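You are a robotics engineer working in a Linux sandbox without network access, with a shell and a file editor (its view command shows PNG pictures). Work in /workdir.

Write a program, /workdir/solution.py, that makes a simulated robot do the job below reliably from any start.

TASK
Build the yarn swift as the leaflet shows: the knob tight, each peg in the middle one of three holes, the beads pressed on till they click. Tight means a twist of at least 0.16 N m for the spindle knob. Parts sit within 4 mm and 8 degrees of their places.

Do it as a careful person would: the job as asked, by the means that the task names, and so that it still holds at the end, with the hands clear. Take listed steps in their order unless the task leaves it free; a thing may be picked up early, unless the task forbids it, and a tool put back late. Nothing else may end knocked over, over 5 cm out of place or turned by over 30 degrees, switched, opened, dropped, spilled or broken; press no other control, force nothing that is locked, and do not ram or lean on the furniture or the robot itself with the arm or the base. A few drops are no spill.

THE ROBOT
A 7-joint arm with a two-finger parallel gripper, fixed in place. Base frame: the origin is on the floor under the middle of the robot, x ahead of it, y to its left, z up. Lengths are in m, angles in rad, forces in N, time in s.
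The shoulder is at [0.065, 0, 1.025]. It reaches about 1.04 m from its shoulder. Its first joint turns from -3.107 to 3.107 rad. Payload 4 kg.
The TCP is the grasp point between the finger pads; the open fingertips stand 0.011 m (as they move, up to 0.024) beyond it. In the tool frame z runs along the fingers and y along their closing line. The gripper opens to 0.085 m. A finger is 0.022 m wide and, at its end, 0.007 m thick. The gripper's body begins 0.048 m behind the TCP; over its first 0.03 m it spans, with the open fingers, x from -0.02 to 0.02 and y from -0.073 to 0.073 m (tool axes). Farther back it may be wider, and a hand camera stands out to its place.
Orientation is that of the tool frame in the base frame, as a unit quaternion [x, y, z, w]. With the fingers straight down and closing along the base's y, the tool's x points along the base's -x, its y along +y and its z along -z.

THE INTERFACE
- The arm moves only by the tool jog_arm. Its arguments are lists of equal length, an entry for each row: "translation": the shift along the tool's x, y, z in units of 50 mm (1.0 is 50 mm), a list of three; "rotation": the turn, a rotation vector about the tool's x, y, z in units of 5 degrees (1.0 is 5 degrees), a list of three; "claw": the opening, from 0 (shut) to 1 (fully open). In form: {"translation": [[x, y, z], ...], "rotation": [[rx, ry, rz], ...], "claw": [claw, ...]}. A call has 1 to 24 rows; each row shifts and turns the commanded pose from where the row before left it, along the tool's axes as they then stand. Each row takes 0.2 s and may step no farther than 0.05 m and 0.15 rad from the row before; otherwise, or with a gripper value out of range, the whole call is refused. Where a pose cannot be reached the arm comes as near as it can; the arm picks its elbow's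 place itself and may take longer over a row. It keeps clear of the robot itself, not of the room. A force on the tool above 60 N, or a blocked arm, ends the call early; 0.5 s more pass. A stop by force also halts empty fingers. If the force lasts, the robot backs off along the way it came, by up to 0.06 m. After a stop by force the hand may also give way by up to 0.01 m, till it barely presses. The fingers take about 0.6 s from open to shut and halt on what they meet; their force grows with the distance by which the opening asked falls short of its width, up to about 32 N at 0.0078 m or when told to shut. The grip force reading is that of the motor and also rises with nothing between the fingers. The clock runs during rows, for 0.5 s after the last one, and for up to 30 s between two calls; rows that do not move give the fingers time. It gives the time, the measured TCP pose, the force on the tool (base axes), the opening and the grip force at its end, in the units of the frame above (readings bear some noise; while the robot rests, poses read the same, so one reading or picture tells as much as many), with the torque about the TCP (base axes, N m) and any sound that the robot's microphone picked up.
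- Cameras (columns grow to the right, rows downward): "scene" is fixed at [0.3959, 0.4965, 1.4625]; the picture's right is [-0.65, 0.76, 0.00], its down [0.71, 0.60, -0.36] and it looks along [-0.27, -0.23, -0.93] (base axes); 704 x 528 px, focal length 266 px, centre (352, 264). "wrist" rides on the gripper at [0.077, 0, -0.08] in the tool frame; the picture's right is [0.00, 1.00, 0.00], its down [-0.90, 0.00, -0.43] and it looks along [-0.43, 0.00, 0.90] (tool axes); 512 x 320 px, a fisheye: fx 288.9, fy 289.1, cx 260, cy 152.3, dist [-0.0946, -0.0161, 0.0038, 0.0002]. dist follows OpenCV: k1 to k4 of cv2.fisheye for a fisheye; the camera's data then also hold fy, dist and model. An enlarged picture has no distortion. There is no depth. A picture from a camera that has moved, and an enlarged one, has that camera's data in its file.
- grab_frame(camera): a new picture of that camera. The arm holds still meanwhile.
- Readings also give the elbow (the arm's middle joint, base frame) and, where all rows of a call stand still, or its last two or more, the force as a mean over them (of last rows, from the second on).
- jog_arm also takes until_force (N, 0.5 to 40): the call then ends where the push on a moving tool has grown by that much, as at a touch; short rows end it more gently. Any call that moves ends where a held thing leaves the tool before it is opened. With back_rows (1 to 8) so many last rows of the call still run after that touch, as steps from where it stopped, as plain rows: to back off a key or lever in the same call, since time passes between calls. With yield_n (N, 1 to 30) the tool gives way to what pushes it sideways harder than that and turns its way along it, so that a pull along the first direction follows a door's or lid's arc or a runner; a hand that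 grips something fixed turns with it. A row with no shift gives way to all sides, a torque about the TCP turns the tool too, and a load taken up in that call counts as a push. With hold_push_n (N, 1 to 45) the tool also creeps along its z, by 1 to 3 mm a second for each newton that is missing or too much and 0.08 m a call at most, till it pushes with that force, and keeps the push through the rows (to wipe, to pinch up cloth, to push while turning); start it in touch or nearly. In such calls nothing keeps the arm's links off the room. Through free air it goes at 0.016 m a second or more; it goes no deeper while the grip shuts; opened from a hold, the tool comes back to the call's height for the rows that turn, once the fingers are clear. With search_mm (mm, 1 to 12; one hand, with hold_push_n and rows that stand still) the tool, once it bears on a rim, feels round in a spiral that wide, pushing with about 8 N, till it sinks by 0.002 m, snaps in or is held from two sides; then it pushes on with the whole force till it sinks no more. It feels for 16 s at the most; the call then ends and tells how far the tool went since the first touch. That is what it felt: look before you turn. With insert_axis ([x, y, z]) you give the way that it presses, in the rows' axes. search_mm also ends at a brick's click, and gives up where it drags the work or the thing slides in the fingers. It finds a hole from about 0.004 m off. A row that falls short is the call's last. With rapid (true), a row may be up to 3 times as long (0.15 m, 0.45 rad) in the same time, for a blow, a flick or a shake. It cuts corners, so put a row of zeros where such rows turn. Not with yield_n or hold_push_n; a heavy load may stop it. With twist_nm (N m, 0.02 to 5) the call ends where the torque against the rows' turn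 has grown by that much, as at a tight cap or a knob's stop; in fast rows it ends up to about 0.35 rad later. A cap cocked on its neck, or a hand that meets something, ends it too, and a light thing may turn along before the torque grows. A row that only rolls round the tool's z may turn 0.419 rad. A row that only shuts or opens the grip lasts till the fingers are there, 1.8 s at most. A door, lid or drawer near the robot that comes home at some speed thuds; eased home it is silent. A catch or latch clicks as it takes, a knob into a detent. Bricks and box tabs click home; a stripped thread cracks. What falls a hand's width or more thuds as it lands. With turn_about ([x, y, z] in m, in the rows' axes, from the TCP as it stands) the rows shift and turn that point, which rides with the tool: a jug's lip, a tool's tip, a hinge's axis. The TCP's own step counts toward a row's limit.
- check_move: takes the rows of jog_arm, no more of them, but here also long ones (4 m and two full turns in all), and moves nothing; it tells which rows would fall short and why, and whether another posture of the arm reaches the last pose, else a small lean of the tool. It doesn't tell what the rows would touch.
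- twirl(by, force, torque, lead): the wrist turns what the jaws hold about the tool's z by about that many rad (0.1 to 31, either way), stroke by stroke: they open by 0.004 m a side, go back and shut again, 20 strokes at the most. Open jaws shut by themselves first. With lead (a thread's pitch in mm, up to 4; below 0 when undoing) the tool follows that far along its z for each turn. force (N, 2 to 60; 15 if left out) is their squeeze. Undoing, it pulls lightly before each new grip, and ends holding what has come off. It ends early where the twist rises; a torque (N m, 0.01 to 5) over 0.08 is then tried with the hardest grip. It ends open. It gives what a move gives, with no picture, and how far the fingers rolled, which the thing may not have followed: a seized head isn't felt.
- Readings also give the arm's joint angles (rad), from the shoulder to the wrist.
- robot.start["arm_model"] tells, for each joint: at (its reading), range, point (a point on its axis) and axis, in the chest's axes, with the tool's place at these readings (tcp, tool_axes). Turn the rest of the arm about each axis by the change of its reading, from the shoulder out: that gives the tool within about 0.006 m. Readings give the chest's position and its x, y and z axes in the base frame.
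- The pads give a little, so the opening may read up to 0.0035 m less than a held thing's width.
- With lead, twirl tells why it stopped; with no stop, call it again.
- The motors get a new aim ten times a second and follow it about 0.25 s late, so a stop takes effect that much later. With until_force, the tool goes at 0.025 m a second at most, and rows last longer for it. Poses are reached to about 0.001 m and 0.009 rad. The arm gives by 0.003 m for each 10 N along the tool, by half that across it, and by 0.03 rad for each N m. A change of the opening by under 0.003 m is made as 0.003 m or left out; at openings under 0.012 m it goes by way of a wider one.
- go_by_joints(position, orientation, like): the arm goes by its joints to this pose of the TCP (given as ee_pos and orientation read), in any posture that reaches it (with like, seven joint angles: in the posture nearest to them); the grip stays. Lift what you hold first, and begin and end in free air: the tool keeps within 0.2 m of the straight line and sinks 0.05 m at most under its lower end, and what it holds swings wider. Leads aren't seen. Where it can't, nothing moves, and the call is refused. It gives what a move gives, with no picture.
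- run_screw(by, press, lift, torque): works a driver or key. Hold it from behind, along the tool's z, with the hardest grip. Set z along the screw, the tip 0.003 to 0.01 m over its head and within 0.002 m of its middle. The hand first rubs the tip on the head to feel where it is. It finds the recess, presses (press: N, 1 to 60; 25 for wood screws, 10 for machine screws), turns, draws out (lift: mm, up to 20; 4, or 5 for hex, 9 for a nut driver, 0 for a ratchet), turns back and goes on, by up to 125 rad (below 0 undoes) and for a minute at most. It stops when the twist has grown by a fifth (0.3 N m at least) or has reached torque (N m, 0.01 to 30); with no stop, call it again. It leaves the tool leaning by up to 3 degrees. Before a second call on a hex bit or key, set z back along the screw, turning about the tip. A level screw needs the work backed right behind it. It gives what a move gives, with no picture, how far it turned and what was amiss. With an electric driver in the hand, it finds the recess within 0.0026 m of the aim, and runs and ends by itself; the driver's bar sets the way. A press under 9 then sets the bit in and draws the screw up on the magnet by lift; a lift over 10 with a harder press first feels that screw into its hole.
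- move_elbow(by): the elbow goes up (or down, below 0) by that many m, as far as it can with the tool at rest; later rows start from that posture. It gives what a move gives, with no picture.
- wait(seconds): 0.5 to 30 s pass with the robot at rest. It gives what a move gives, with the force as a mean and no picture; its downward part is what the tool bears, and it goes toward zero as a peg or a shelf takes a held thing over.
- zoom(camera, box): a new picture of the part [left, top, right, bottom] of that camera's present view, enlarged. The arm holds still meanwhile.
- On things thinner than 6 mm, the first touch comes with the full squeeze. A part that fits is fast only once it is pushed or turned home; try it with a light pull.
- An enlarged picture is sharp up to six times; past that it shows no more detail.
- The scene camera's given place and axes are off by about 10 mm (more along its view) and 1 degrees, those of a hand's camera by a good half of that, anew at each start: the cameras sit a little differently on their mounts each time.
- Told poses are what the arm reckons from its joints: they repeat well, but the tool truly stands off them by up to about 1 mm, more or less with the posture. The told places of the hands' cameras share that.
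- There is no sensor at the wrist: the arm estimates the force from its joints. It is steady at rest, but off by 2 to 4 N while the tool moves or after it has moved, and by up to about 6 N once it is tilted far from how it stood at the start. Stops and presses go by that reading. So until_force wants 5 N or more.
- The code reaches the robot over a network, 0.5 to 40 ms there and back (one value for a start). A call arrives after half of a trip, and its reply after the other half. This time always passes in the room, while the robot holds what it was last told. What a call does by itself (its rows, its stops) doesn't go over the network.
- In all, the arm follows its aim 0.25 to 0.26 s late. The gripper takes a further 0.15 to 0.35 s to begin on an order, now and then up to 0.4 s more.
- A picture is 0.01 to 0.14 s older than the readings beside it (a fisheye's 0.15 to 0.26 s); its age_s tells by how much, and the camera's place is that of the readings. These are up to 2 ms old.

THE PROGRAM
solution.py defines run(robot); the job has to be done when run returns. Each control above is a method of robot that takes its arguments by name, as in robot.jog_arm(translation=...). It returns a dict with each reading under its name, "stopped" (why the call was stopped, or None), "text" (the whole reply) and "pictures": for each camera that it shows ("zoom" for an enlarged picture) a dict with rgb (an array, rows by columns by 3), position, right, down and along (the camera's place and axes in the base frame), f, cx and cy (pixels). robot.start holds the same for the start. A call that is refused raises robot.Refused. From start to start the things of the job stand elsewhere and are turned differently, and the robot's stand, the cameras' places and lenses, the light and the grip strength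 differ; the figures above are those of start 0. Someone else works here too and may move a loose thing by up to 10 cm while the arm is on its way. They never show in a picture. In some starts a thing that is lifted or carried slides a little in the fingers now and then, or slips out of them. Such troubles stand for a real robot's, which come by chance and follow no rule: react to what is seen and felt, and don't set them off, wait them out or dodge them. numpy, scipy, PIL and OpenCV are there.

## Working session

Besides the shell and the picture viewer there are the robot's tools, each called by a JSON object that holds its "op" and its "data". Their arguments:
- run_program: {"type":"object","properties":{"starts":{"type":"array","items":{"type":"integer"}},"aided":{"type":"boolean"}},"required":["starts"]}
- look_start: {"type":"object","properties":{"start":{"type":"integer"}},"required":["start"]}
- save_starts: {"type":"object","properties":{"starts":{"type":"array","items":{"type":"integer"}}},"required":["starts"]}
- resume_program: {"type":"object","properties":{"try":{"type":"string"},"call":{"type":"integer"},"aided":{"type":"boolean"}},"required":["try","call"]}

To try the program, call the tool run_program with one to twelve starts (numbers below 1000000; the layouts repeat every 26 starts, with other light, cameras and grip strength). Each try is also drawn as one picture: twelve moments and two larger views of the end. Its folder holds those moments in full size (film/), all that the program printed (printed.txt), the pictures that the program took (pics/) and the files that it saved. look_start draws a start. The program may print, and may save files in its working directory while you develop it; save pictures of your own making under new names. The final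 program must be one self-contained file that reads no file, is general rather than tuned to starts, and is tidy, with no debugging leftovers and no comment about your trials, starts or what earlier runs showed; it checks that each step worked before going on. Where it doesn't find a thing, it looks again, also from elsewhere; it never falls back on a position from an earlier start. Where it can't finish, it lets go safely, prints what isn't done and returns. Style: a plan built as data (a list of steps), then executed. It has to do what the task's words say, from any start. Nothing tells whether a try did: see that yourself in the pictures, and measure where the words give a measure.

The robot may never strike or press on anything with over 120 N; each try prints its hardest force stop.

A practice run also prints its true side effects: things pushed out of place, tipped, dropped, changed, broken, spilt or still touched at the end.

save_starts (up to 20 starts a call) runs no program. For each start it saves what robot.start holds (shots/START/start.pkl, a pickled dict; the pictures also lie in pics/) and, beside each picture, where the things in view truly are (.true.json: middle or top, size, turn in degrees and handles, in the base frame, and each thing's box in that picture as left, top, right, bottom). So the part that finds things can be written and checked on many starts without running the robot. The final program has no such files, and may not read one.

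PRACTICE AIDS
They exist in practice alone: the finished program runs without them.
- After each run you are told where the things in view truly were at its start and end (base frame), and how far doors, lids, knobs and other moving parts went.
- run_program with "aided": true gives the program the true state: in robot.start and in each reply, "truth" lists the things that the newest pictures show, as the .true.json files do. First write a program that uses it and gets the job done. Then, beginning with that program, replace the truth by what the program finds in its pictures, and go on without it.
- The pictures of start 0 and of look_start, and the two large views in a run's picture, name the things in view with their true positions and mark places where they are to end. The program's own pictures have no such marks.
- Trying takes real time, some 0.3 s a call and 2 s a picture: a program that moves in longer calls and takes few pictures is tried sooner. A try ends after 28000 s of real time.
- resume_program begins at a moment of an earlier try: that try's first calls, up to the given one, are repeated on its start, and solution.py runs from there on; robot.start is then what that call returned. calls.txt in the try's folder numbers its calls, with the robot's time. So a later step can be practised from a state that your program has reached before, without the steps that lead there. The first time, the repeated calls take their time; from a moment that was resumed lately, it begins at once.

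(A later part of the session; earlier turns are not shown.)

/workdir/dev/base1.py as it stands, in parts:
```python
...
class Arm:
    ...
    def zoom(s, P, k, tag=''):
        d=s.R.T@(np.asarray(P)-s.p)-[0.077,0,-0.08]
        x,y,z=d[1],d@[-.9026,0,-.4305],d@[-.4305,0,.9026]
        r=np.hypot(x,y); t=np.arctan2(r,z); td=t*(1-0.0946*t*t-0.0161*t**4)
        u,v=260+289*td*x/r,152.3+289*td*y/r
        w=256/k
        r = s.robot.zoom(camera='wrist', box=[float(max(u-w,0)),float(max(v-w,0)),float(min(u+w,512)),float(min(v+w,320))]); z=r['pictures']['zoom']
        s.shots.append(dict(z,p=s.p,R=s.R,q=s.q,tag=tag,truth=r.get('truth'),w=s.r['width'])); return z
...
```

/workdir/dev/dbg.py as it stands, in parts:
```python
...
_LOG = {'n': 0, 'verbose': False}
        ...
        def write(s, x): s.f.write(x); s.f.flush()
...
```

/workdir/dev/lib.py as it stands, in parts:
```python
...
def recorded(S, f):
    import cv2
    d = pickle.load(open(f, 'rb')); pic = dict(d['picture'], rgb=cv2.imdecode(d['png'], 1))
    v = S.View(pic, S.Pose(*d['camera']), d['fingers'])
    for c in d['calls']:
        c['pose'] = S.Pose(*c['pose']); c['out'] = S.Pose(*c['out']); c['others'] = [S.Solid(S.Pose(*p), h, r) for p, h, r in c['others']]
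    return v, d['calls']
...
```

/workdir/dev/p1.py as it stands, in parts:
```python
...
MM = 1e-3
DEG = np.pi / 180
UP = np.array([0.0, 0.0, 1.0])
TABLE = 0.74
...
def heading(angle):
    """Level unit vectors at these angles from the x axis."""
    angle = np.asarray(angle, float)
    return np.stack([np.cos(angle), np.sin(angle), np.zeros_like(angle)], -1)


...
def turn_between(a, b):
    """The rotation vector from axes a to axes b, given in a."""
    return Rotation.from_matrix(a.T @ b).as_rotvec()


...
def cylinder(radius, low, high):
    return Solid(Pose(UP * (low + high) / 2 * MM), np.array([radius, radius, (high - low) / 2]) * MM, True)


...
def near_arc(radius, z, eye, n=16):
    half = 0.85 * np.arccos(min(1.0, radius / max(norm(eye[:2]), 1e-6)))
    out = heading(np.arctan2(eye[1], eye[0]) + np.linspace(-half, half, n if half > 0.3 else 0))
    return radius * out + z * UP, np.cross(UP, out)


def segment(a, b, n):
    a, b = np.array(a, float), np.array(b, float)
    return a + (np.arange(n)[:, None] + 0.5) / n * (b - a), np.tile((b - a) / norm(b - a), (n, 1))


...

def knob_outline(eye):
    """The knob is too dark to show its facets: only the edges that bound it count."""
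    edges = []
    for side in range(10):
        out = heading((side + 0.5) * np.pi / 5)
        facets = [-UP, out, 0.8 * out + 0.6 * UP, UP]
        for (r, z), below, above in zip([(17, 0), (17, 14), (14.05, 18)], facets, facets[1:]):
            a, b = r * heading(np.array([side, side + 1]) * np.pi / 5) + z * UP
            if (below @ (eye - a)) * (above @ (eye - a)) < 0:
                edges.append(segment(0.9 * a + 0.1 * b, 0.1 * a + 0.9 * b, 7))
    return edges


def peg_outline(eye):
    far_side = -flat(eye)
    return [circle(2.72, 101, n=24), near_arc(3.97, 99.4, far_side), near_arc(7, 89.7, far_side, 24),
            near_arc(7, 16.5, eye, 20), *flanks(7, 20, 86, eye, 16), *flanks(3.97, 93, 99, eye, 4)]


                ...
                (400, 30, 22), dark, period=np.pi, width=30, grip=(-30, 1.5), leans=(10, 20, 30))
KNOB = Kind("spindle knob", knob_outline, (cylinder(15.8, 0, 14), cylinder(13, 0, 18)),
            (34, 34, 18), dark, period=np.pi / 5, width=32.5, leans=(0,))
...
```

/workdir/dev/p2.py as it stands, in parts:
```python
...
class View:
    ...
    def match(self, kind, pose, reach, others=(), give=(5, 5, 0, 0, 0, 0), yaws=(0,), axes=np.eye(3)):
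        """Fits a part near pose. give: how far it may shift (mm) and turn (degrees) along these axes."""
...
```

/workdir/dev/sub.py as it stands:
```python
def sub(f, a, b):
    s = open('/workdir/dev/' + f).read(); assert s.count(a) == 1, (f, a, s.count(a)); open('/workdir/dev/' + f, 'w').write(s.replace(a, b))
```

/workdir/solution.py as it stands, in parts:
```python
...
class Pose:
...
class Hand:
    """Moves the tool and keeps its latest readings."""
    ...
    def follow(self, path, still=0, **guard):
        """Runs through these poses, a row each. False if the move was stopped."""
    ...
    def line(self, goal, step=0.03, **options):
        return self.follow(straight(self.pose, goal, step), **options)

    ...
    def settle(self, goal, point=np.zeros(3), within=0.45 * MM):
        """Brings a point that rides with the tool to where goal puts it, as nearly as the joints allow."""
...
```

View /workdir/tmp/m.png

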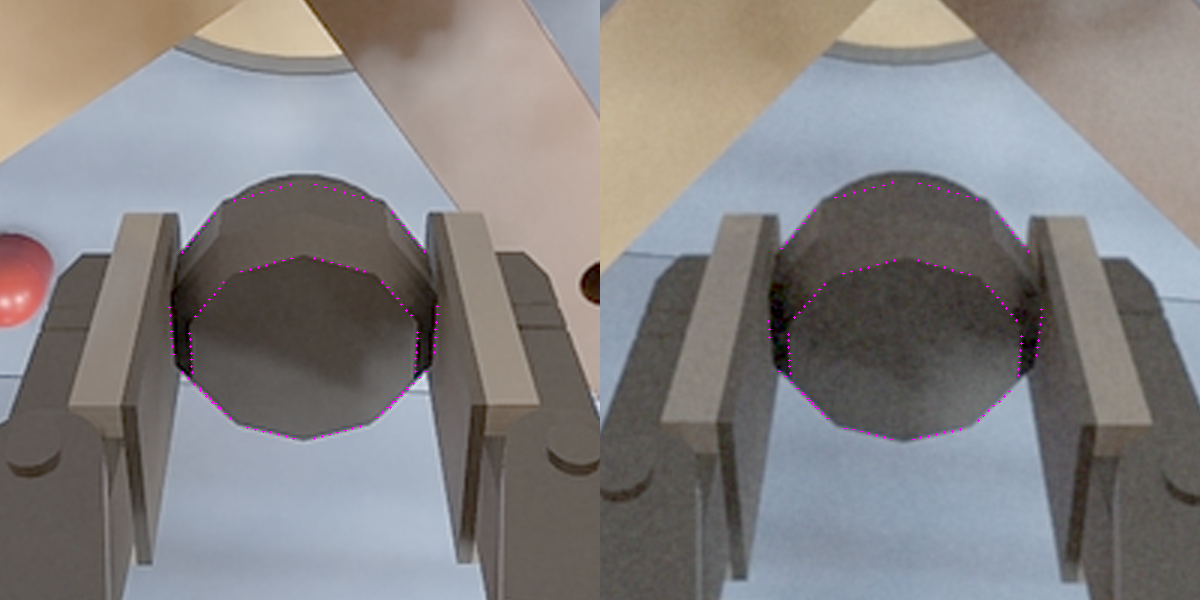

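```bash
cd /workdir/dev; python3 - <<'EOF'
from sub import sub
s = open('p1.py').read()
a = s.index('def knob_outline'); b = s.index('def peg_outline')
s = s[:a] + '''def knob_outline(eye):
    """The ten-sided top, the edges that bound the knob, and its round neck."""
    edges = [near_arc(13, 0, eye)]
    for side in range(10):
        out = heading((side + 0.5) * np.pi / 5)
        facets = [-UP, out, 0.8 * out + 0.6 * UP, -UP]
        for (r, z), below, above in zip([(17, 6), (17, 14), (14.05, 18)], facets, facets[1:]):
            a, b = r * heading(np.array([side, side + 1]) * np.pi / 5) + z * UP
            if z == 18 or (below @ (eye - a)) * (above @ (eye - a)) < 0:
                edges.append(segment(0.9 * a + 0.1 * b, 0.1 * a + 0.9 * b, 7))
    return edges


''' + s[b:]
s = s.replace("facets = [-UP, out, 0.8 * out + 0.6 * UP, -UP]", "facets = [-UP, out, 0.8 * out + 0.6 * UP, UP]")
open('p1.py','w').write(s)
sub('p1.py', '(cylinder(15.8, 0, 14), cylinder(13, 0, 18))', '(cylinder(16.5, 6, 14), cylinder(13, 0, 18))')
EOF
cat > t14.py <<'EOF'
from t13 import *
for r in (12,12.5,13,13.5,14):
  k = replace(KNOB, outline=lambda eye: [near_arc(r,0,eye)] + knob_outline(eye)[1:])
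  ms = [v.match(k, p, .005, give=(5,5,3,0,0,8), yaws=np.array([-12,0,12])*DEG) for v,p in V]
  print(r, np.array([m.quality for m in ms]), np.array([(m.pose.p[2]-TABLE)/MM for m in ms])[3:])
  for f in ('../runs/014_start6/v198.pkl','../runs/014_start1/v079.pkl'):
    v, calls = recorded(S, f); c = calls[0]
    m = v.match(k, c['pose'], .006, give=c['give'], axes=c['axes']); print('    ', round(m.quality,2), m.count, (m.pose.p - c['pose'].p)/MM, turn_between(c['pose'].R, m.pose.R)/DEG)
EOF
python3 t14.py; cd ../runs; grep -v "^   [tv]" 014_start6/log.txt | cut -c1-120 | head -50;  awk '/== make room/{p=1} /== ball/{p=0} p' 014_start1/log.txt | cut -c1-200 | head -30
```

```text
12 [0.92 0.85 0.89 0.99 0.92 0.84 0.87 0.81 0.99 0.88] [0.35 0.11 0.48 0.46 0.59 0.51 0.5 ]
     0.81 134 [0.24 0.28 0.13] [ 0.01 -0.38 -0.05]
     0.78 129 [ 0.09  0.44 -0.14] [-0.28 -0.31 -0.26]
12.5 [0.96 0.84 0.89 0.99 0.92 0.84 0.82 0.81 0.99 0.88] [0.35 0.11 0.48 1.01 0.59 0.51 0.5 ]
     0.79 136 [0.24 0.27 0.13] [ 0.   -0.37 -0.03]
     0.77 131 [ 0.09  0.43 -0.15] [-0.3  -0.3  -0.33]
13 [0.94 0.76 0.89 0.99 0.88 0.84 0.81 0.78 0.99 0.85] [0.35 0.11 0.48 1.8  0.59 0.51 0.49]
     0.8 137 [0.38 0.44 0.3 ] [ 0.01 -0.55 -0.02]
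     0.76 133 [0.34 0.76 0.19] [-0.28 -0.62 -0.4 ]
13.5 [0.9  0.85 0.89 0.99 0.86 0.82 0.87 0.77 0.99 0.83] [0.35 0.11 0.5  2.01 0.59 0.51 0.49]
     0.87 139 [0.55 0.62 0.51] [-0.02 -0.8   0.04]
     0.82 135 [0.47 0.94 0.36] [-0.27 -0.82 -0.45]
14 [0.94 0.85 0.89 0.99 0.85 0.8  0.89 0.77 0.99 0.84] [0.35 0.12 0.51 1.   0.64 0.51 0.52]
     0.87 139 [0.24 0.27 0.13] [-0.01 -0.35 -0.  ]
     0.84 137 [ 0.07  0.41 -0.18] [-0.29 -0.29 -0.2 ]
== find the table  t=0
== calibrate the hand camera  t=0
calibrate the hand camera: too few views of the disc; trying again
calibrate the hand camera: too few views of the disc; trying again
calibrate the hand camera: too few views of the disc; trying again
   mount [   0.04  -34.57 -115.47] [4.3  1.31 4.14]
== find the parts  t=427
   THING pale arm [336.22 395.82 740.  ] 132.7
   THING dark arm [219.7  389.17 740.  ] 136.2
   THING peg bead [368.54 463.56 740.  ] 0.0
   THING yarn rest disc [137.12 570.1  740.  ] 90.0
   THING peg bead [266.7  661.07 740.  ] 45.0
   THING peg bead [213.22 673.79 740.  ] 45.0
   THING spindle knob [528.51 349.58 740.  ] 39.8
   THING brass collar [447.47 383.84 740.  ] 45.0
   THING thrust washer [781.05 154.98 740.  ] 180.0
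   THING yarn rest disc [100.8  674.54 740.  ] 180.0
   THING peg bead [343.27 691.07 740.  ] 90.0
   THING yarn rest disc [ 58.81 755.75 740.  ] 90.0
   THING peg rack [585.33 119.94 740.  ] 126.1
   THING ball bearing [734.55 309.99 740.  ] 135.0
   THING yarn peg [620.2  114.46 745.  ] 0.0
   THING yarn peg [579.77  84.9  745.  ] 0.0
   THING yarn peg [590.66 154.87 745.  ] 0.0
   THING yarn peg [550.23 125.37 745.  ] 0.0
   THING base [522.42 511.03 740.  ] 0.0
   THING yarn rest disc [334.98 609.08 740.  ] 135.0
== make room round the base  t=515
   THING pale arm [336.22 395.82 740.  ] 132.7
   THING dark arm [219.7  389.17 740.  ] 136.2
   THING peg bead [368.54 463.56 740.  ] 0.0
   THING yarn rest disc [137.12 570.1  740.  ] 90.0
   THING peg bead [266.7  661.07 740.  ] 45.0
   THING peg bead [213.22 673.79 740.  ] 45.0
   THING spindle knob [602.31 312.07 740.  ] 29.9
   THING brass collar [447.47 383.84 740.  ] 45.0
   THING thrust washer [781.05 154.98 740.  ] 180.0
   THING yarn rest disc [100.8  674.54 740.  ] 180.0
   THING peg bead [343.27 691.07 740.  ] 90.0
   THING yarn rest disc [ 58.81 755.75 740.  ] 90.0
   THING peg rack [585.33 119.94 740.  ] 126.1
   THING ball bearing [734.55 309.99 740.  ] 135.0
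   THING yarn peg [620.2  114.46 745.  ] 0.0
   THING yarn peg [579.77  84.9  745.  ] 0.0
   THING yarn peg [590.66 154.87 745.  ] 0.0
   THING yarn peg [550.23 125.37 745.  ] 0.0
   THING base [522.42 511.03 740.  ] 0.0
   THING yarn rest disc [334.98 609.08 740.  ] 135.0
== ball bearing on the spindle  t=545
== thrust washer on the bearing  t=592
== make room round the base  t=160
   t166.0 [413.9 599.1 214.6] F [-1.7  1.3  0. ] M [-0.25, -0.08, -0.39] w85.1  
   t167.1 [414.4 599.  215.1] F [-1.5  0.7  0.1] M [-0.07, -0.21, -0.37] w85.1  
   t168.5 [414.5 598.8 215.1] F [-1.5  0.7  0.2] M [-0.09, -0.18, -0.36] w59.2  
   t170.1 [429.  625.4  85.7] F [-2.   1.  -1.5] M [-0.01, -0.17, -0.24] w59.2  
   t171.1 [428.9 624.9  85.6] F [-2.5  1.9 -1.5] M [-0.16, -0.24, -0.29] w59.2  
   v56 yarn rest disc q0.99 n80 at [429.57 627.35   1.39] d [-0.15 -0.5   1.39] rot [0. 0. 0.]
   t172.6 [427.5 624.5  66.8] F [-1.9  0.6  0.2] M [-0.22, -0.2, -0.3] w59.2  
   t175.3 [427.8 624.2  25.1] F [-1.4  1.5 -0.4] M [-0.38, -0.13, -0.2] w59.2  
   t177.0 [427.8 624.   26.3] F [-1.3  1.1 -0.1] M [-0.32, -0.09, -0.13] w46.4  
make room round the base: the part slipped out of the fingers; trying again
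   t181.0 [427.6 624.8  55.7] F [-3.1  1.3 -0.5] M [-0.22, -0.32, -0.31] w0.0  
   t187.9 [476.4 494.6 216.2] F [-2.8  0.   0.5] M [-0.08, -0.24, -0.34] w85.1  
   t188.9 [476.7 494.7 216.5] F [-2.8  0.1  0.4] M [-0.09, -0.24, -0.34] w85.1  
   t190.1 [476.7 494.8 216.5] F [-2.7  0.   0.4] M [-0.1, -0.22, -0.33] w85.1  
   v57 yarn rest disc q1.00 n80 at [430.19 626.5    1.67] d [-0.31 -3.    1.67] rot [0. 0. 0.]
   t192.0 [476.7 494.7 216.5] F [-2.8  0.   0.5] M [-0.08, -0.23, -0.33] w20.8  
   t193.2 [501.  514.2 141.9] F [-1.7 -1.7  0.6] M [0.1, -0.07, -0.02] w20.8  
   t194.2 [500.6 513.8 141.5] F [-1.3 -1.5  0.8] M [0.11, 0.0, -0.08] w20.8  
   v58 base q0.92 n187 at [503.61 516.23   0.22] d [-0.82  0.    0.22] rot [0. 0. 0.]
   t195.7 [499.8 514.1 123.9] F [-2.2  0.1 -0.5] M [-0.19, -0.31, -0.28] w20.8  
   t198.4 [499.6 513.8  80.9] F [-2.1  1.   0.1] M [-0.22, -0.25, -0.37] w20.8  
   t199.6 [500.  513.3  81. ] F [-1.1 -0.3 -1.7] M [-0.12, -0.19, -0.39] w9.6  
   t202.1 [499.4 513.8 114. ] F [ -1.9   0.5 -13.3] M [-0.25, -0.12, -0.17] w9.3  
   t203.3 [474.4 500.6 113.8] F [ -2.3   0.2 -14.4] M [-0.01, -0.22, -0.3] w9.3  
   t207.4 [474.  502.1  81.6] F [ -3.1   0.4 -10.1] M [-0.34, -0.35, -0.24] w9.3  
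   t208.3 [474.  502.2  81.6] F [-4.1  1.5 -6.2] M [-0.19, -0.25, -0.2] w9.3  
   t211.1 [473.3 500.6  78.8] F [-2.7  1.1  1.4] M [-0.29, -0.21, -0.14] w20.8  
   t213.4 [474.3 499.4 145.6] F [-3.2  0.   0. ] M [-0.09, -0.2, -0.3] w20.8  
   THING dark arm [308.66 359.17 740.  ] 139.0
```

```bash
cd /workdir/runs; sed -i 's/near_arc(13, 0, eye)/near_arc(14, 0, eye)/; s/cylinder(16.5, 6, 14), cylinder(13, 0, 18)/cylinder(16.5, 6, 14), cylinder(13.5, 0, 18)/' ../dev/p1.py; awk '/too few/{exit} {print}' 014_start6/log.txt | grep -v "^   t" | tail -14 | cut -c1-130; awk '/== ball/{p=1} /== knob/{p=0} p' 014_start6/log.txt | grep -v "w8[45]" | cut -c1-150 | awk '/stopped|^==|^ *v|went/' | head -60
```

```text
   v24 peg bead q1.00 n50 at [266.81 662.03  -7.4 ] d [-1.19 -0.97 -7.4 ] rot [0. 0. 0.]
   v25 peg bead q0.96 n48 at [213.84 674.31  -6.53] d [-1.66 -0.19 -6.53] rot [0. 0. 0.]
   v26 peg bead q1.00 n49 at [343.67 692.54  -7.23] d [-0.33  0.54 -7.23] rot [0. 0. 0.]
   v27 yarn rest disc q0.99 n80 at [ 58.15 757.63  -8.19] d [ 0.15  0.63 -8.19] rot [0. 0. 0.]
   v28 yarn rest disc q0.99 n80 at [334.38 608.99  -8.78] d [ 9.18  3.82 -8.78] rot [0. 0. 0.]
   v29 yarn rest disc q0.96 n80 at [335.01 609.11  -9.36] d [ 9.81  3.94 -9.36] rot [0. 0. 0.]
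   v30 yarn rest disc q0.36 n80 at [328.56 610.28   0.62] d [3.36 5.1  0.62] rot [0. 0. 0.]
   v31 yarn rest disc q0.44 n80 at [338.1  605.97  -1.56] d [12.9   0.79 -1.56] rot [0. 0. 0.]
   v32 yarn rest disc q0.34 n80 at [334.96 610.14  -5.46] d [ 9.77  4.97 -5.46] rot [0. 0. 0.]
   v33 yarn rest disc q0.36 n80 at [333.32 609.8   -1.65] d [ 8.12  4.63 -1.65] rot [0. 0. 0.]
   v34 yarn rest disc q0.42 n80 at [333.26 608.4   -3.16] d [ 8.06  3.22 -3.16] rot [0. 0. 0.]
   v35 yarn rest disc q1.00 n80 at [333.68 605.97  -8.73] d [ 8.48  0.79 -8.73] rot [0. 0. 0.]
   v36 yarn rest disc q1.00 n80 at [334.79 608.26  -9.07] d [ 9.59  3.08 -9.07] rot [0. 0. 0.]
   v37 yarn rest disc q1.00 n80 at [333.76 609.99  -8.87] d [ 8.56  4.81 -8.87] rot [0. 0. 0.]
== ball bearing on the spindle  t=545
   v176 ball bearing q0.96 n160 at [733.98 309.75   0.43] d [-0.57 -0.24  0.43] rot [0. 0. 0.]
   v177 ball bearing q0.98 n154 at [487.83 473.58 128.47] d [0.23 0.26 0.46] rot [ 0.8  -0.55 -0.  ]
   v177 base q0.96 n206 at [522.03 510.82   0.  ] d [-0.38 -0.22  0.  ] rot [0. 0. 0.]
   v178 ball bearing q1.00 n117 at [522.06 510.28  42.31] d [ 0.03 -0.54  0.31] rot [ 0.35 -0.32 -0.  ]
== thrust washer on the bearing  t=592
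   v179 thrust washer q1.00 n80 at [781.11 155.19  -0.01] d [ 0.07  0.21 -0.01] rot [0. 0. 0.]
   v180 thrust washer q0.83 n72 at [485.68 470.32 129.11] d [ 0.51  0.54 -0.39] rot [-1.    0.6   0.01]
   v180 base q0.95 n152 at [522.33 511.1    0.  ] d [0.3  0.29 0.  ] rot [0. 0. 0.]
   v181 thrust washer q1.00 n48 at [522.29 510.85  52.51] d [-0.04 -0.25 -0.49] rot [-0.79  0.46 -0.  ]
== pale arm, notch up  t=637
   v182 brass collar q0.15 n61 at [354.34 181.14   3.26] d [ 0.34 -7.86  3.26] rot [0. 0. 0.]
   v183 pale arm q1.00 n255 at [336.47 395.52   0.16] d [ 0.25 -0.3   0.16] rot [0.   0.   0.08]
   v184 pale arm q0.92 n133 at [516.43 466.39 128.18] d [-0.26 -0.01  0.19] rot [-0.03 -0.18  0.01]
   v184 base q0.94 n101 at [522.17 510.61   0.  ] d [-0.16 -0.49  0.  ] rot [0. 0. 0.]
   v185 pale arm q0.97 n184 at [522.36 510.82  62.32] d [0.2  0.21 0.32] rot [-0.07 -0.12 -0.19]
== dark arm across it, notch down  t=684
   v186 dark arm q0.99 n223 at [219.65 388.62  -0.24] d [-0.04 -0.55 -0.24] rot [0.   0.   0.08]
   v187 dark arm q0.92 n420 at [221.22 390.73   0.22] d [  7.69 -11.17   0.22] rot [0. 0. 0.]
   v187 dark arm q0.92 n420 at [221.22 390.73   0.22] d [-7.55  3.18  0.22] rot [0. 0. 0.]
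   v188 dark arm q0.96 n202 at [220.59 390.33   0.59] d [-0.62 -0.42  0.59] rot [0.   0.   0.02]
   v189 dark arm q0.91 n106 at [476.96 515.   128.48] d [-0.06 -0.7   0.06] rot [ 0.4  -0.05  0.21]
   v189 base q0.87 n76 at [522.61 510.72   0.  ] d [0.44 0.1  0.  ] rot [0. 0. 0.]
   v189 pale arm q1.00 n231 at [521.92 510.71  62.  ] d [-0.69 -0.01  0.  ] rot [0.   0.   0.01]
   v189 base q0.87 n76 at [522.62 510.72   0.  ] d [0.7  0.01 0.  ] rot [0. 0. 0.]
   t742.9 [518.2 476.3 109.3] F [ 0.3 -0.9 -2.3] M [0.23, 0.03, 0.19] w30.1 stopped in row 7: the force on the tool changed by as much as was aske 
   t746.0 [518.5 475.6  98.9] F [-0.2 -1.3 -1.1] M [0.1, -0.02, 0.27] w30.1 stopped in row 4: the force on the tool changed by as much as was aske 
   t747.5 [518.3 475.6  98.9] F [ 0.3 -1.3 -0.4] M [0.14, -0.02, 0.25] w30.1 stopped in row 5: the force on the tool changed by as much as was aske 
   t764.6 [516.4 475.5  98.5] F [-2.3 -4.8  6.3] M [0.34, -0.16, 0.18] w30.1  {'the tool went since the first touch': [-0.0018, -0.0004, -0.0004]}
   t766.1 [517.2 475.5  98.8] F [ 0.3 -2.1 -0.1] M [0.27, -0.23, 0.11] w30.1 stopped in row 5: the force on the tool changed by as much as was aske 
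   t767.4 [517.3 475.5  98.9] F [ 2.5 -0.9 -0.6] M [0.19, -0.19, 0.13] w30.1 stopped in row 4: the force on the tool changed by as much as was aske 
   v190 dark arm q0.88 n105 at [478.27 515.25 127.23] d [ 0.06 -0.04 -0.  ] rot [-0.6   0.19 -0.24]
   v190 base q0.83 n76 at [522.75 510.38   0.  ] d [ 0.13 -0.34  0.  ] rot [0. 0. 0.]
   v190 pale arm q1.00 n225 at [521.5 510.3  62. ] d [-1.24 -0.08  0.  ] rot [ 0.    0.   -0.24]
   v190 base q0.83 n76 at [522.75 510.38   0.  ] d [1.25 0.09 0.  ] rot [0. 0. 0.]
   t784.3 [518.  475.8 103.4] F [-0.1 -0.1  0.7] M [0.2, -0.24, 0.13] w30.1 stopped in row 5: the force on the tool changed by as much as was aske 
   t785.8 [518.  475.6 103.5] F [ 0.8 -0.6  0.3] M [0.3, -0.04, 0.12] w30.1 stopped in row 5: the force on the tool changed by as much as was aske 
   t787.4 [518.3 475.5 103.6] F [ 0.2 -0.2  1.3] M [0.18, -0.09, 0.14] w30.1 stopped in row 5: the force on the tool changed by as much as was aske 
   t799.6 [517.2 475.4  99. ] F [ 1.2 -0.6  0. ] M [0.03, 0.0, 0.27] w30.1 stopped in row 4: it sank and bears again, or is held from two sides;  {'th
   t801.0 [517.6 475.1  98.7] F [ 0.  -1.  -1.7] M [0.14, -0.16, 0.21] w30.1 stopped in row 5: the force on the tool changed by as much as was aske 
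   t802.4 [518.  475.   98.6] F [ 0.3 -0.5 -0.9] M [-0.01, -0.15, 0.12] w30.1 stopped in row 4: the force on the tool changed by as much as was aske 
   v191 dark arm q0.92 n106 at [478.62 516.52 124.4 ] d [ 0.05  0.22 -3.68] rot [ 0.11 -0.04 -0.14]
   v191 base q0.86 n76 at [522.71 510.58   0.  ] d [-0.04  0.19  0.  ] rot [0. 0. 0.]
   v191 pale arm q1.00 n226 at [522.03 511.07  62.  ] d [-0.68  0.49  0.  ] rot [ 0.    0.   -0.22]
   v191 base q0.86 n76 at [522.72 510.58   0.  ] d [ 0.69 -0.48  0.  ] rot [0. 0. 0.]
   t818.6 [518.  475.4 102.9] F [ 1.2 -0.4 -0.6] M [0.09, 0.15, 0.32] w30.1 stopped in row 6: the force on the tool changed by as much as was aske 
   t820.0 [517.6 475.4 102.9] F [ 0.8  0.1 -0.5] M [-0.05, 0.07, 0.18] w30.1 stopped in row 4: the force on the tool changed by as much as was aske 
   t821.3 [517.8 475.3 103. ] F [-0.2  0.6 -1.4] M [-0.03, -0.08, 0.22] w30.1 stopped in row 4: the force on the tool changed by as much as was aske 
   t831.5 [517.3 474.7  98.7] F [ 0.  -0.6  0.3] M [0.17, -0.17, 0.32] w30.1 stopped in row 4: it sank and bears again, or is held from two sides;  {'
   t832.9 [518.  474.9  98.3] F [-0.8 -0.8  0.4] M [0.15, -0.22, 0.1] w30.1 stopped in row 4: the force on the tool changed by as much as was aske 
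   t834.4 [518.1 474.8  98.5] F [-0.3 -0.6  0.2] M [0.15, -0.1, 0.04] w30.1 stopped in row 4: the force on the tool changed by as much as was aske 
   v192 dark arm q0.90 n105 at [478.32 516.71 127.86] d [ 0.04 -0.15  0.21] rot [-0.04 -0.16 -0.08]
   v192 base q0.84 n76 at [522.81 510.58   0.  ] d [ 0.08 -0.    0.  ] rot [0. 0. 0.]
   v192 pale arm q1.00 n218 at [522.26 510.06  62.  ] d [-0.55 -0.52  0.  ] rot [0.   0.   0.05]
   v192 base q0.84 n76 at [522.8  510.59   0.  ] d [0.54 0.53 0.  ] rot [0. 0. 0.]
   t848.1 [518.9 475.4 114. ] F [ 1. -1.  0.] M [0.13, 0.15, 0.4] w30.1 stopped in row 7: the force on the tool changed by as much as was aske 
   t849.5 [518.1 475.3 112.6] F [-0.1 -0.8 -2.2] M [0.2, -0.14, 0.06] w30.1 stopped in row 4: the force on the tool changed by as much as was aske 
   t852.6 [518.1 475.2 103. ] F [ 0.2 -0.3  0.1] M [0.14, -0.13, 0.13] w30.1 stopped in row 4: the force on the tool changed by as much as was aske 
   t853.8 [518.3 475.4 103.1] F [ 0.2 -0.4 -0.2] M [0.1, -0.11, 0.2] w30.1 stopped in row 3: the force on the tool changed by as much as was aske 
   t864.7 [515.9 474.7  91.8] F [ 1.5 -0.2 -1. ] M [0.31, 0.0, 0.36] w30.1 stopped in row 4: it sank and bears again, or is held from two sides;  {'th
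```

```bash
cd /workdir/runs; grep -n " 23[2-6]\.[0-9] s" 014_start0/calls.txt; grep " 7[34][0-9]\.[0-9] s" 014_start6/calls.txt;  grep "^   t7[34]" 014_start6/log.txt | cut -c1-100; cd ../dev; cat > e9.py <<'EOF'
def run(robot):
    h = Hand(robot); h.opening = 0.0
    _LOG['verbose'] = True
    x = h.pose
    for k in range(1, 20):
        h.line(x + (-3*k*MM*UP if k < 5 else -(12+2*(k-4))*MM*UP), 0.002, still=2)
        if h.force[2] > 25: break
EOF
cd ..; cat dev/p[1-6].py dev/dbg.py dev/e9.py > solution.py
```

```text
202:202 232.1 s jog_arm
203:203 233.2 s jog_arm
204:204 234.9 s jog_arm
205:205 236.8 s jog_arm
656 732.8 s jog_arm
657 733.8 s wait
658 733.8 s zoom
659 736.3 s jog_arm
660 737.5 s jog_arm
661 739.3 s jog_arm
662 741.0 s jog_arm
663 742.9 s jog_arm
664 744.6 s jog_arm
665 746.0 s jog_arm
666 747.5 s jog_arm
   t73.3 [238.1 582.3  74.4] F [ 1.  -0.6 -0.9] M [0.35, -0.04, 0.08] w85.1  
   t732.8 [472.7 480.3 154.9] F [-0.2  1.1 -1.8] M [0.0, -0.23, 0.1] w30.1  
   t733.8 [472.7 480.3 155.2] F [-0.5  0.9 -1.7] M [-0.02, -0.26, 0.07] w30.1  
   t736.3 [517.7 477.3 148.2] F [ 0.5  0.4 -3. ] M [0.09, -0.24, 0.12] w30.1  
   t737.5 [518.  475.8 138.3] F [ 0.8 -0.6 -3.2] M [0.16, -0.1, 0.15] w30.1  
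   t739.3 [518.4 475.8 126.2] F [ 0.8 -0.1 -2.7] M [0.05, -0.05, 0.19] w30.1  
   t741.0 [518.8 476.3 114.2] F [ 0.6 -0.3 -2.1] M [0.07, -0.02, 0.23] w30.1  
   t742.9 [518.2 476.3 109.3] F [ 0.3 -0.9 -2.3] M [0.23, 0.03, 0.19] w30.1 stopped in row 7: the fo
   t744.6 [518.6 476.   99.3] F [ 0.1  0.2 -0.3] M [-0.08, 0.0, 0.29] w30.1  
   t746.0 [518.5 475.6  98.9] F [-0.2 -1.3 -1.1] M [0.1, -0.02, 0.27] w30.1 stopped in row 4: the fo
   t747.5 [518.3 475.6  98.9] F [ 0.3 -1.3 -0.4] M [0.14, -0.02, 0.25] w30.1 stopped in row 5: the f
```

{"op": "resume_program", "data": {"try": "014_start0", "call": 204}}

```text
start 0: the program ran to its end; ended at 261 s after 19 calls; force stops 0; side effects: sw race is still touched; picture: runs/015_start0/film.png
truly, at the start (base frame, m): swift base middle [0.361, 0.499, 0.794], turned 44.0 degrees; ball bearing middle [0.427, 0.255, 0.745], turned 151.0 degrees; thrust washer middle [0.475, 0.172, 0.744], turned 26.0 degrees; brass collar middle [0.431, 0.381, 0.746], turned -102.0 degrees; pale arm middle [0.242, 0.42, 0.751], turned -42.0 degrees; dark arm middle [0.168, 0.381, 0.751], turned -42.0 degrees; yarn peg middle [0.571, 0.198, 0.795], turned 159.0 degrees; yarn rest disc middle [0.28, 0.619, 0.745], turned 57.0 degrees; yarn peg middle [0.589, 0.245, 0.795], turned 159.0 degrees; yarn rest disc middle [0.183, 0.705, 0.745], turned -26.0 degrees; yarn peg middle [0.618, 0.18, 0.795], turned 159.0 degrees; yarn rest disc middle [0.233, 0.546, 0.745], turned 42.0 degrees; yarn peg middle [0.636, 0.227, 0.795], turned 159.0 degrees; yarn rest disc middle [0.074, 0.616, 0.745], turned -55.0 degrees; spindle knob middle [0.485, 0.331, 0.749], turned -41.0 degrees; peg bead middle [0.154, 0.608, 0.75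], turned 49.0 degrees
truly, at the end (base frame, m): swift base middle [0.361, 0.498, 0.794], turned 44.0 degrees; ball bearing middle [0.361, 0.499, 0.806], turned -137.0 degrees; thrust washer middle [0.475, 0.172, 0.744], turned 26.0 degrees; brass collar middle [0.431, 0.381, 0.746], turned -102.0 degrees; pale arm middle [0.242, 0.42, 0.751], turned -42.0 degrees; dark arm middle [0.168, 0.381, 0.751], turned -42.0 degrees; yarn peg middle [0.571, 0.198, 0.795], turned 159.0 degrees; yarn rest disc middle [0.28, 0.619, 0.745], turned 57.0 degrees; yarn peg middle [0.589, 0.245, 0.795], turned 159.0 degrees; yarn rest disc middle [0.183, 0.705, 0.745], turned -26.0 degrees; yarn peg middle [0.618, 0.18, 0.795], turned 159.0 degrees; yarn rest disc middle [-0.006, 0.665, 0.745], turned 65.0 degrees; yarn peg middle [0.636, 0.227, 0.795], turned 159.0 degrees; yarn rest disc middle [0.074, 0.616, 0.745], turned -55.0 degrees; spindle knob middle [0.485, 0.331, 0.749], turned -41.0 degrees; peg bead middle [0.154, 0.608, 0.75], turned 49.0 degrees
   t236.2 [360.3 496.7 123.3] F [-0.3 -0.5 -0.5] M [0.02, 0.0, 0.21] w39.3  
   t237.6 [359.8 496.3 120.2] F [ 0.6  0.5 -0.6] M [-0.08, 0.13, 0.13] w39.3  
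   t238.9 [360.1 496.7 119.3] F [ 0.  -0.8  3.1] M [-0.09, 0.12, 0.14] w39.3  
   t240.4 [360.3 496.7 115.4] F [ 0.4 -2.2  4.4] M [-0.02, 0.15, 0.15] w39.3  
   t241.7 [360.  496.5 112.9] F [ 0.9 -3.   7.5] M [0.08, 0.12, 0.22] w39.3  
   t243.0 [360.2 496.7 110.5] F [-0.2 -3.8  8.8] M [0.08, 0.19, 0.25] w39.3  
   t244.3 [360.3 496.7 108.9] F [ 0.2 -1.3 10. ] M [-0.21, 0.12, 0.2] w38.8  
   t245.7 [360.2 496.8 105.8] F [-0.2 -2.8  9.8] M [0.06, 0.21, 0.07] w38.8  
   t246.8 [360.2 496.8 105.8] F [ 0.1 -2.9 12.5] M [0.04, 0.21, 0.06] w38.8  
   t248.1 [360.2 496.7 105.7] F [-0.8 -4.7 17.1] M [0.05, 0.2, 0.07] w38.8  
   t249.6 [360.6 496.8  97.9] F [ 0.7 -1.9 11.7] M [-0.13, 0.13, 0.14] w38.8  
   t250.7 [360.4 496.9  97.8] F [ 2.1 -0.2 10.4] M [-0.04, 0.11, 0.08] w38.8  
   t251.9 [360.4 496.9  97.7] F [ 1.5 -1.4 13.8] M [-0.07, 0.13, 0.08] w38.8  
   t253.2 [360.1 496.7  96.5] F [ 0.6 -2.6 16.9] M [-0.04, -0.02, 0.03] w38.8  
   t254.7 [360.2 496.7  93.5] F [ 0.7 -3.4 18.2] M [0.13, 0.06, 0.14] w38.8  
   t256.0 [359.7 496.2  78.2] F [4.3 4.3 0.2] M [0.01, 0.03, 0.06] w38.8  
   t257.9 [358.6 495.   85.7] F [4.9 2.3 0.8] M [-0.1, 0.3, -0.19] w38.8  
   t259.3 [358.4 495.4  85.8] F [ 3.2 -1.3 -1.2] M [0.02, 0.23, -0.15] w38.8  
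   t260.6 [359.3 495.9  85.9] F [ 0.1 -4.  -0.1] M [0.01, 0.1, -0.16] w38.8
```

{"op": "resume_program", "data": {"try": "014_start6", "call": 661}}

```text
start 6: the program ran to its end; ended at 762 s after 16 calls; force stops 0; side effects: sw lower is still touched; sw upper is still touched; picture: runs/016_start6/film.png
truly, at the start (base frame, m): swift base middle [0.522, 0.51, 0.794], turned -135.0 degrees; ball bearing middle [0.734, 0.31, 0.745], turned 92.0 degrees; thrust washer middle [0.781, 0.155, 0.744], turned -133.0 degrees; brass collar middle [0.448, 0.383, 0.746], turned -68.0 degrees; pale arm middle [0.337, 0.395, 0.751], turned -47.0 degrees; dark arm middle [0.22, 0.389, 0.751], turned 136.0 degrees; yarn peg middle [0.55, 0.125, 0.795], turned 126.0 degrees; yarn rest disc middle [0.137, 0.57, 0.745], turned -86.0 degrees; yarn peg middle [0.591, 0.155, 0.795], turned 126.0 degrees; yarn rest disc middle [0.059, 0.755, 0.745], turned -108.0 degrees; yarn peg middle [0.58, 0.085, 0.795], turned 126.0 degrees; yarn rest disc middle [0.335, 0.608, 0.745], turned -57.0 degrees; yarn peg middle [0.62, 0.114, 0.795], turned 126.0 degrees; yarn rest disc middle [0.101, 0.674, 0.745], turned 174.0 degrees; spindle knob middle [0.528, 0.349, 0.749], turned 57.0 degrees; peg bead middle [0.368, 0.463, 0.75], turned -174.0 degrees
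truly, at the end (base frame, m): swift base middle [0.523, 0.511, 0.794], turned -135.0 degrees; brass collar middle [0.448, 0.383, 0.746], turned -68.0 degrees; pale arm middle [0.523, 0.511, 0.813], turned 173.0 degrees; dark arm middle [0.523, 0.511, 0.823], turned 83.0 degrees; yarn rest disc middle [0.137, 0.57, 0.745], turned -86.0 degrees; yarn rest disc middle [0.059, 0.755, 0.745], turned -108.0 degrees; yarn rest disc middle [0.335, 0.608, 0.745], turned -57.0 degrees; yarn rest disc middle [0.101, 0.674, 0.745], turned 174.0 degrees; spindle knob middle [0.603, 0.313, 0.749], turned 48.0 degrees; peg bead middle [0.368, 0.463, 0.75], turned -174.0 degrees; peg bead middle [0.266, 0.66, 0.75], turned -20.0 degrees; peg bead middle [0.343, 0.69, 0.75], turned 116.0 degrees; peg bead middle [0.213, 0.673, 0.75], turned 118.0 degrees; leaflet middle [0.64, 0.764, 0.873], turned -49.0 degrees; dowel holder middle [0.585, 0.12, 0.751], turned -54.0 degrees
   t740.8 [518.4 476.1 123.6] F [ 1.4 -0.3 -1.4] M [-0.16, 0.11, 0.17] w30.1  
   t742.1 [518.4 475.  120.2] F [ 1.3  0.8 -2.1] M [-0.14, 0.1, 0.22] w30.1  
   t743.5 [519.  476.1 117.4] F [ 0.4 -1.  -2. ] M [0.1, 0.02, 0.28] w30.1  
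   t744.8 [518.6 475.2 114. ] F [ 0.8  0.  -1.9] M [0.03, 0.08, 0.31] w30.1  
   t745.9 [517.5 475.9 112.4] F [ 0.8 -0.1 -1.6] M [-0.05, 0.05, 0.23] w30.1  
   t748.0 [518.5 476.1 109.9] F [-2.   0.6 -1. ] M [-0.04, -0.03, 0.24] w30.1  
   t749.1 [518.3 476.  108.1] F [-2.3  0.4 -1.4] M [0.14, 0.09, 0.39] w30.1  
   t750.4 [518.3 475.5 105.2] F [-1.2  0.5 -1.4] M [0.08, 0.07, 0.47] w30.1  
   t751.5 [518.5 475.4 104.7] F [-1.9  0.2 -1.2] M [0.0, 0.08, 0.4] w30.1  
   t752.9 [518.1 475.6 101.5] F [-2.2 -0.5 -0.5] M [0.1, 0.08, 0.47] w30.1  
   t754.0 [518.6 476.1 100.4] F [-2.5 -0.4 -0.4] M [0.07, 0.05, 0.47] w30.1  
   t755.3 [518.3 476.2  99.9] F [-2.6  0.4  2. ] M [0.09, 0.13, 0.49] w30.1  
   t756.6 [518.4 476.1  99.5] F [-3.3  1.2  5.3] M [0.1, 0.12, 0.46] w30.1  
   t758.1 [518.4 476.   99.4] F [-5.5 -1.9 13. ] M [0.25, 0.27, 0.52] w30.1  
   t759.9 [518.7 475.9  98.6] F [-8.4 -3.8 19.9] M [0.34, -0.01, 0.59] w30.1  
   t761.8 [518.7 475.9  98.5] F [-12.   -8.3  31.7] M [0.49, 0.19, 0.67] w30.1
```

```bash
cd /workdir/dev; cat > e9.py <<'EOF'
def run(robot):
    h = Hand(robot); h.opening = 0.0
    x = Pose(np.array([.5183, .4758, .74+.1023]), h.pose.R)
    h.line(x, .004); h.settle(x)
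    for dy in (0, -.7, .7, -1.4, 1.4):
        row = []
        for dx in (0, -.7, .7, -1.4, 1.4):
            o = np.array([dx, dy, 0])*MM
            h.follow([x + o, x + o, x + o - .003*UP, x + o - .005*UP, x + o - .007*UP], still=2)
            row.append('%5.1f,%5.1f z%.1f F%4.1f' % (*(h.pose.p - x.p)[:2]/MM, (h.pose.p[2]-TABLE)/MM - 26.3, h.force[2]))
            h.line(x + o, .004)
        print(' | '.join(row))
EOF
cd ..; cat dev/p[1-6].py dev/dbg.py dev/e9.py > solution.py
```

```text
(no output)
```

{"op": "resume_program", "data": {"try": "014_start6", "call": 661}}

```text
start 6: the program crashed; ended at 742 s after 2 calls; force stops 0; side effects: sw upper is still touched; picture: runs/017_start6/film.png
truly, at the start (base frame, m): swift base middle [0.522, 0.51, 0.794], turned -135.0 degrees; ball bearing middle [0.734, 0.31, 0.745], turned 92.0 degrees; thrust washer middle [0.781, 0.155, 0.744], turned -133.0 degrees; brass collar middle [0.448, 0.383, 0.746], turned -68.0 degrees; pale arm middle [0.337, 0.395, 0.751], turned -47.0 degrees; dark arm middle [0.22, 0.389, 0.751], turned 136.0 degrees; yarn peg middle [0.55, 0.125, 0.795], turned 126.0 degrees; yarn rest disc middle [0.137, 0.57, 0.745], turned -86.0 degrees; yarn peg middle [0.591, 0.155, 0.795], turned 126.0 degrees; yarn rest disc middle [0.059, 0.755, 0.745], turned -108.0 degrees; yarn peg middle [0.58, 0.085, 0.795], turned 126.0 degrees; yarn rest disc middle [0.335, 0.608, 0.745], turned -57.0 degrees; yarn peg middle [0.62, 0.114, 0.795], turned 126.0 degrees; yarn rest disc middle [0.101, 0.674, 0.745], turned 174.0 degrees; spindle knob middle [0.528, 0.349, 0.749], turned 57.0 degrees; peg bead middle [0.368, 0.463, 0.75], turned -174.0 degrees
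truly, at the end (base frame, m): swift base middle [0.522, 0.511, 0.794], turned -135.0 degrees; brass collar middle [0.448, 0.383, 0.746], turned -68.0 degrees; pale arm middle [0.523, 0.511, 0.813], turned 173.0 degrees; dark arm middle [0.523, 0.511, 0.826], turned 83.0 degrees; yarn rest disc middle [0.137, 0.57, 0.745], turned -86.0 degrees; yarn rest disc middle [0.059, 0.755, 0.745], turned -108.0 degrees; yarn rest disc middle [0.335, 0.608, 0.745], turned -57.0 degrees; yarn rest disc middle [0.101, 0.674, 0.745], turned 174.0 degrees; spindle knob middle [0.603, 0.313, 0.749], turned 48.0 degrees; peg bead middle [0.368, 0.463, 0.75], turned -174.0 degrees; peg bead middle [0.266, 0.66, 0.75], turned -20.0 degrees; peg bead middle [0.343, 0.69, 0.75], turned 116.0 degrees; peg bead middle [0.213, 0.673, 0.75], turned 118.0 degrees; leaflet middle [0.64, 0.764, 0.873], turned -49.0 degrees; dowel holder middle [0.585, 0.12, 0.751], turned -54.0 degrees
Traceback (most recent call last):
  File "solution.py", line 1633, in run
    h.follow([x + o, x + o, x + o - .003*UP, x + o - .005*UP, x + o - .007*UP], still=2)
                            ~~~~~~^~~~~~~~~
TypeError: unsupported operand type(s) for -: 'Pose' and 'float'
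```

```bash
cd /workdir; sed -i 's/x + o - /x + o + -/g' dev/e9.py; cat dev/p[1-6].py dev/dbg.py dev/e9.py > solution.py
```

```text
(no output)
```

{"op": "resume_program", "data": {"try": "014_start6", "call": 661}}

```text
start 6: the program ran to its end; ended at 809 s after 52 calls; force stops 0; side effects: sw lower is still touched; sw upper is still touched; picture: runs/018_start6/film.png
truly, at the start (base frame, m): swift base middle [0.522, 0.51, 0.794], turned -135.0 degrees; ball bearing middle [0.734, 0.31, 0.745], turned 92.0 degrees; thrust washer middle [0.781, 0.155, 0.744], turned -133.0 degrees; brass collar middle [0.448, 0.383, 0.746], turned -68.0 degrees; pale arm middle [0.337, 0.395, 0.751], turned -47.0 degrees; dark arm middle [0.22, 0.389, 0.751], turned 136.0 degrees; yarn peg middle [0.55, 0.125, 0.795], turned 126.0 degrees; yarn rest disc middle [0.137, 0.57, 0.745], turned -86.0 degrees; yarn peg middle [0.591, 0.155, 0.795], turned 126.0 degrees; yarn rest disc middle [0.059, 0.755, 0.745], turned -108.0 degrees; yarn peg middle [0.58, 0.085, 0.795], turned 126.0 degrees; yarn rest disc middle [0.335, 0.608, 0.745], turned -57.0 degrees; yarn peg middle [0.62, 0.114, 0.795], turned 126.0 degrees; yarn rest disc middle [0.101, 0.674, 0.745], turned 174.0 degrees; spindle knob middle [0.528, 0.349, 0.749], turned 57.0 degrees; peg bead middle [0.368, 0.463, 0.75], turned -174.0 degrees
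truly, at the end (base frame, m): swift base middle [0.523, 0.511, 0.794], turned -135.0 degrees; brass collar middle [0.448, 0.383, 0.746], turned -68.0 degrees; pale arm middle [0.522, 0.511, 0.813], turned 173.0 degrees; dark arm middle [0.523, 0.511, 0.824], turned 83.0 degrees; yarn rest disc middle [0.137, 0.57, 0.745], turned -86.0 degrees; yarn rest disc middle [0.059, 0.755, 0.745], turned -108.0 degrees; yarn rest disc middle [0.335, 0.608, 0.745], turned -57.0 degrees; yarn rest disc middle [0.101, 0.674, 0.745], turned 174.0 degrees; spindle knob middle [0.603, 0.313, 0.749], turned 48.0 degrees; peg bead middle [0.368, 0.463, 0.75], turned -174.0 degrees; peg bead middle [0.266, 0.66, 0.75], turned -20.0 degrees; peg bead middle [0.343, 0.69, 0.75], turned 116.0 degrees; peg bead middle [0.213, 0.673, 0.75], turned 118.0 degrees; leaflet middle [0.64, 0.764, 0.873], turned -49.0 degrees; dowel holder middle [0.585, 0.12, 0.751], turned -54.0 degrees
  0.3, -0.4 z72.7 F 2.4 |  -0.2,  0.5 z72.8 F 2.6 |   0.2,  0.4 z73.1 F 3.3 |  -0.2, -0.5 z72.8 F 4.6 |  -0.1, -0.1 z72.7 F 7.1
  0.2, -0.1 z72.6 F 7.4 |  -0.2, -0.9 z72.6 F 6.9 |   0.0, -0.9 z72.4 F 9.1 |  -0.3, -0.8 z72.7 F 9.1 |   0.1, -0.9 z72.5 F 8.8
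  0.0, -0.8 z72.5 F 9.4 |   0.0,  0.1 z72.5 F 9.8 |   0.2,  0.1 z72.5 F 9.7 |   0.1,  0.4 z72.6 F11.2 |   0.4,  0.5 z72.6 F11.4
  0.4,  0.4 z72.6 F10.7 |   0.3,  0.0 z72.6 F 8.7 |   0.1, -0.5 z72.4 F 9.4 |   0.0, -0.6 z72.4 F 6.2 |  -0.2, -0.9 z72.5 F 6.1
 -0.1, -0.9 z72.4 F 8.4 |  -0.1, -0.7 z72.4 F 9.3 |   0.1, -0.1 z72.6 F10.6 |   0.2,  0.1 z72.6 F12.4 |   0.2,  0.4 z72.8 F13.4
```

```bash
cd /workdir/dev; awk '/== dark arm/{p=1} /== brass/{p=0} p' ../runs/014_start1/log.txt | tail -14 | cut -c1-130; cat > e9.py <<'EOF'
def run(robot):
    h = Hand(robot); h.opening = 0.0
    x = Pose(np.array([.5183, .4758, .74+.1023]), h.pose.R)
    h.line(x, .004); h.settle(x)
    _LOG['verbose'] = True
    r = robot.zoom(camera='wrist', box=[200,60,320,180]); cv2.imwrite('z0.png', r['pictures']['zoom']['rgb'][...,::-1])
    for way in ((1,0,0),(-1,0,0),(0,1,0),(0,-1,0)):
        for k in (1,2,3):
            h.line(x + np.array(way)*k*MM, still=2)
        h.line(x, still=2)
EOF
cd ..; cat dev/p[1-6].py dev/dbg.py dev/e9.py > solution.py
```

```text
   t422.0 [480.7 471.9 138.1] F [-1.   1.9 -1.8] M [-0.4, -0.11, -0.17] w30.1  
   t424.0 [480.8 472.1 126.4] F [-1.7 -0.2 -0.9] M [-0.23, -0.24, -0.03] w30.1  
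   t425.9 [480.1 471.7 114.4] F [-0.5  0.1 -0.9] M [-0.09, -0.04, -0.06] w30.1  
   t427.6 [480.6 472.2 108.7] F [-1.3  0.4 -1.1] M [-0.24, -0.16, 0.05] w30.1 stopped in row 6: the force on the tool changed by a
   t429.4 [480.4 472.   99.4] F [-1.1  0.8 -0.7] M [-0.02, -0.14, -0.07] w30.1  
   t430.6 [480.4 471.6  99.3] F [-1.7 -0.5  0.3] M [-0.07, -0.17, -0.11] w30.1 stopped in row 3: the force on the tool changed by 
   t431.9 [480.4 471.7  99.4] F [-1.7  0.1  0.2] M [-0.07, -0.12, -0.08] w30.1 stopped in row 4: the force on the tool changed by 
   t444.4 [480.7 471.9  88.2] F [-1.8  0.1 -0.4] M [-0.02, -0.14, -0.16] w30.1 stopped in row 4: it sank and bears again, or is he
   t445.1 [479.8 472.   88.3] F [-0.8  0.3  0. ] M [0.0, -0.07, -0.04] w30.1  
   t445.9 [479.8 472.   88.2] F [-1.3 -0.1  2.2] M [0.0, -0.01, -0.03] w30.1  
   t447.0 [479.2 471.4  86.3] F [-1.7 -0.9 -0.8] M [0.04, -0.21, -0.2] w41.3  
   t449.1 [478.8 471.8 148.3] F [-1.1  0.9 -0.2] M [-0.07, -0.08, -0.08] w41.3  
   t450.1 [478.8 471.8 148.1] F [-1.1  0.9  0. ] M [-0.08, -0.08, -0.08] w41.3  
   v72 dark arm q1.00 n223 at [476.25 505.68  62.66] d [-0.52  0.5   0.66] rot [ 0.29 -0.08  0.09]
```

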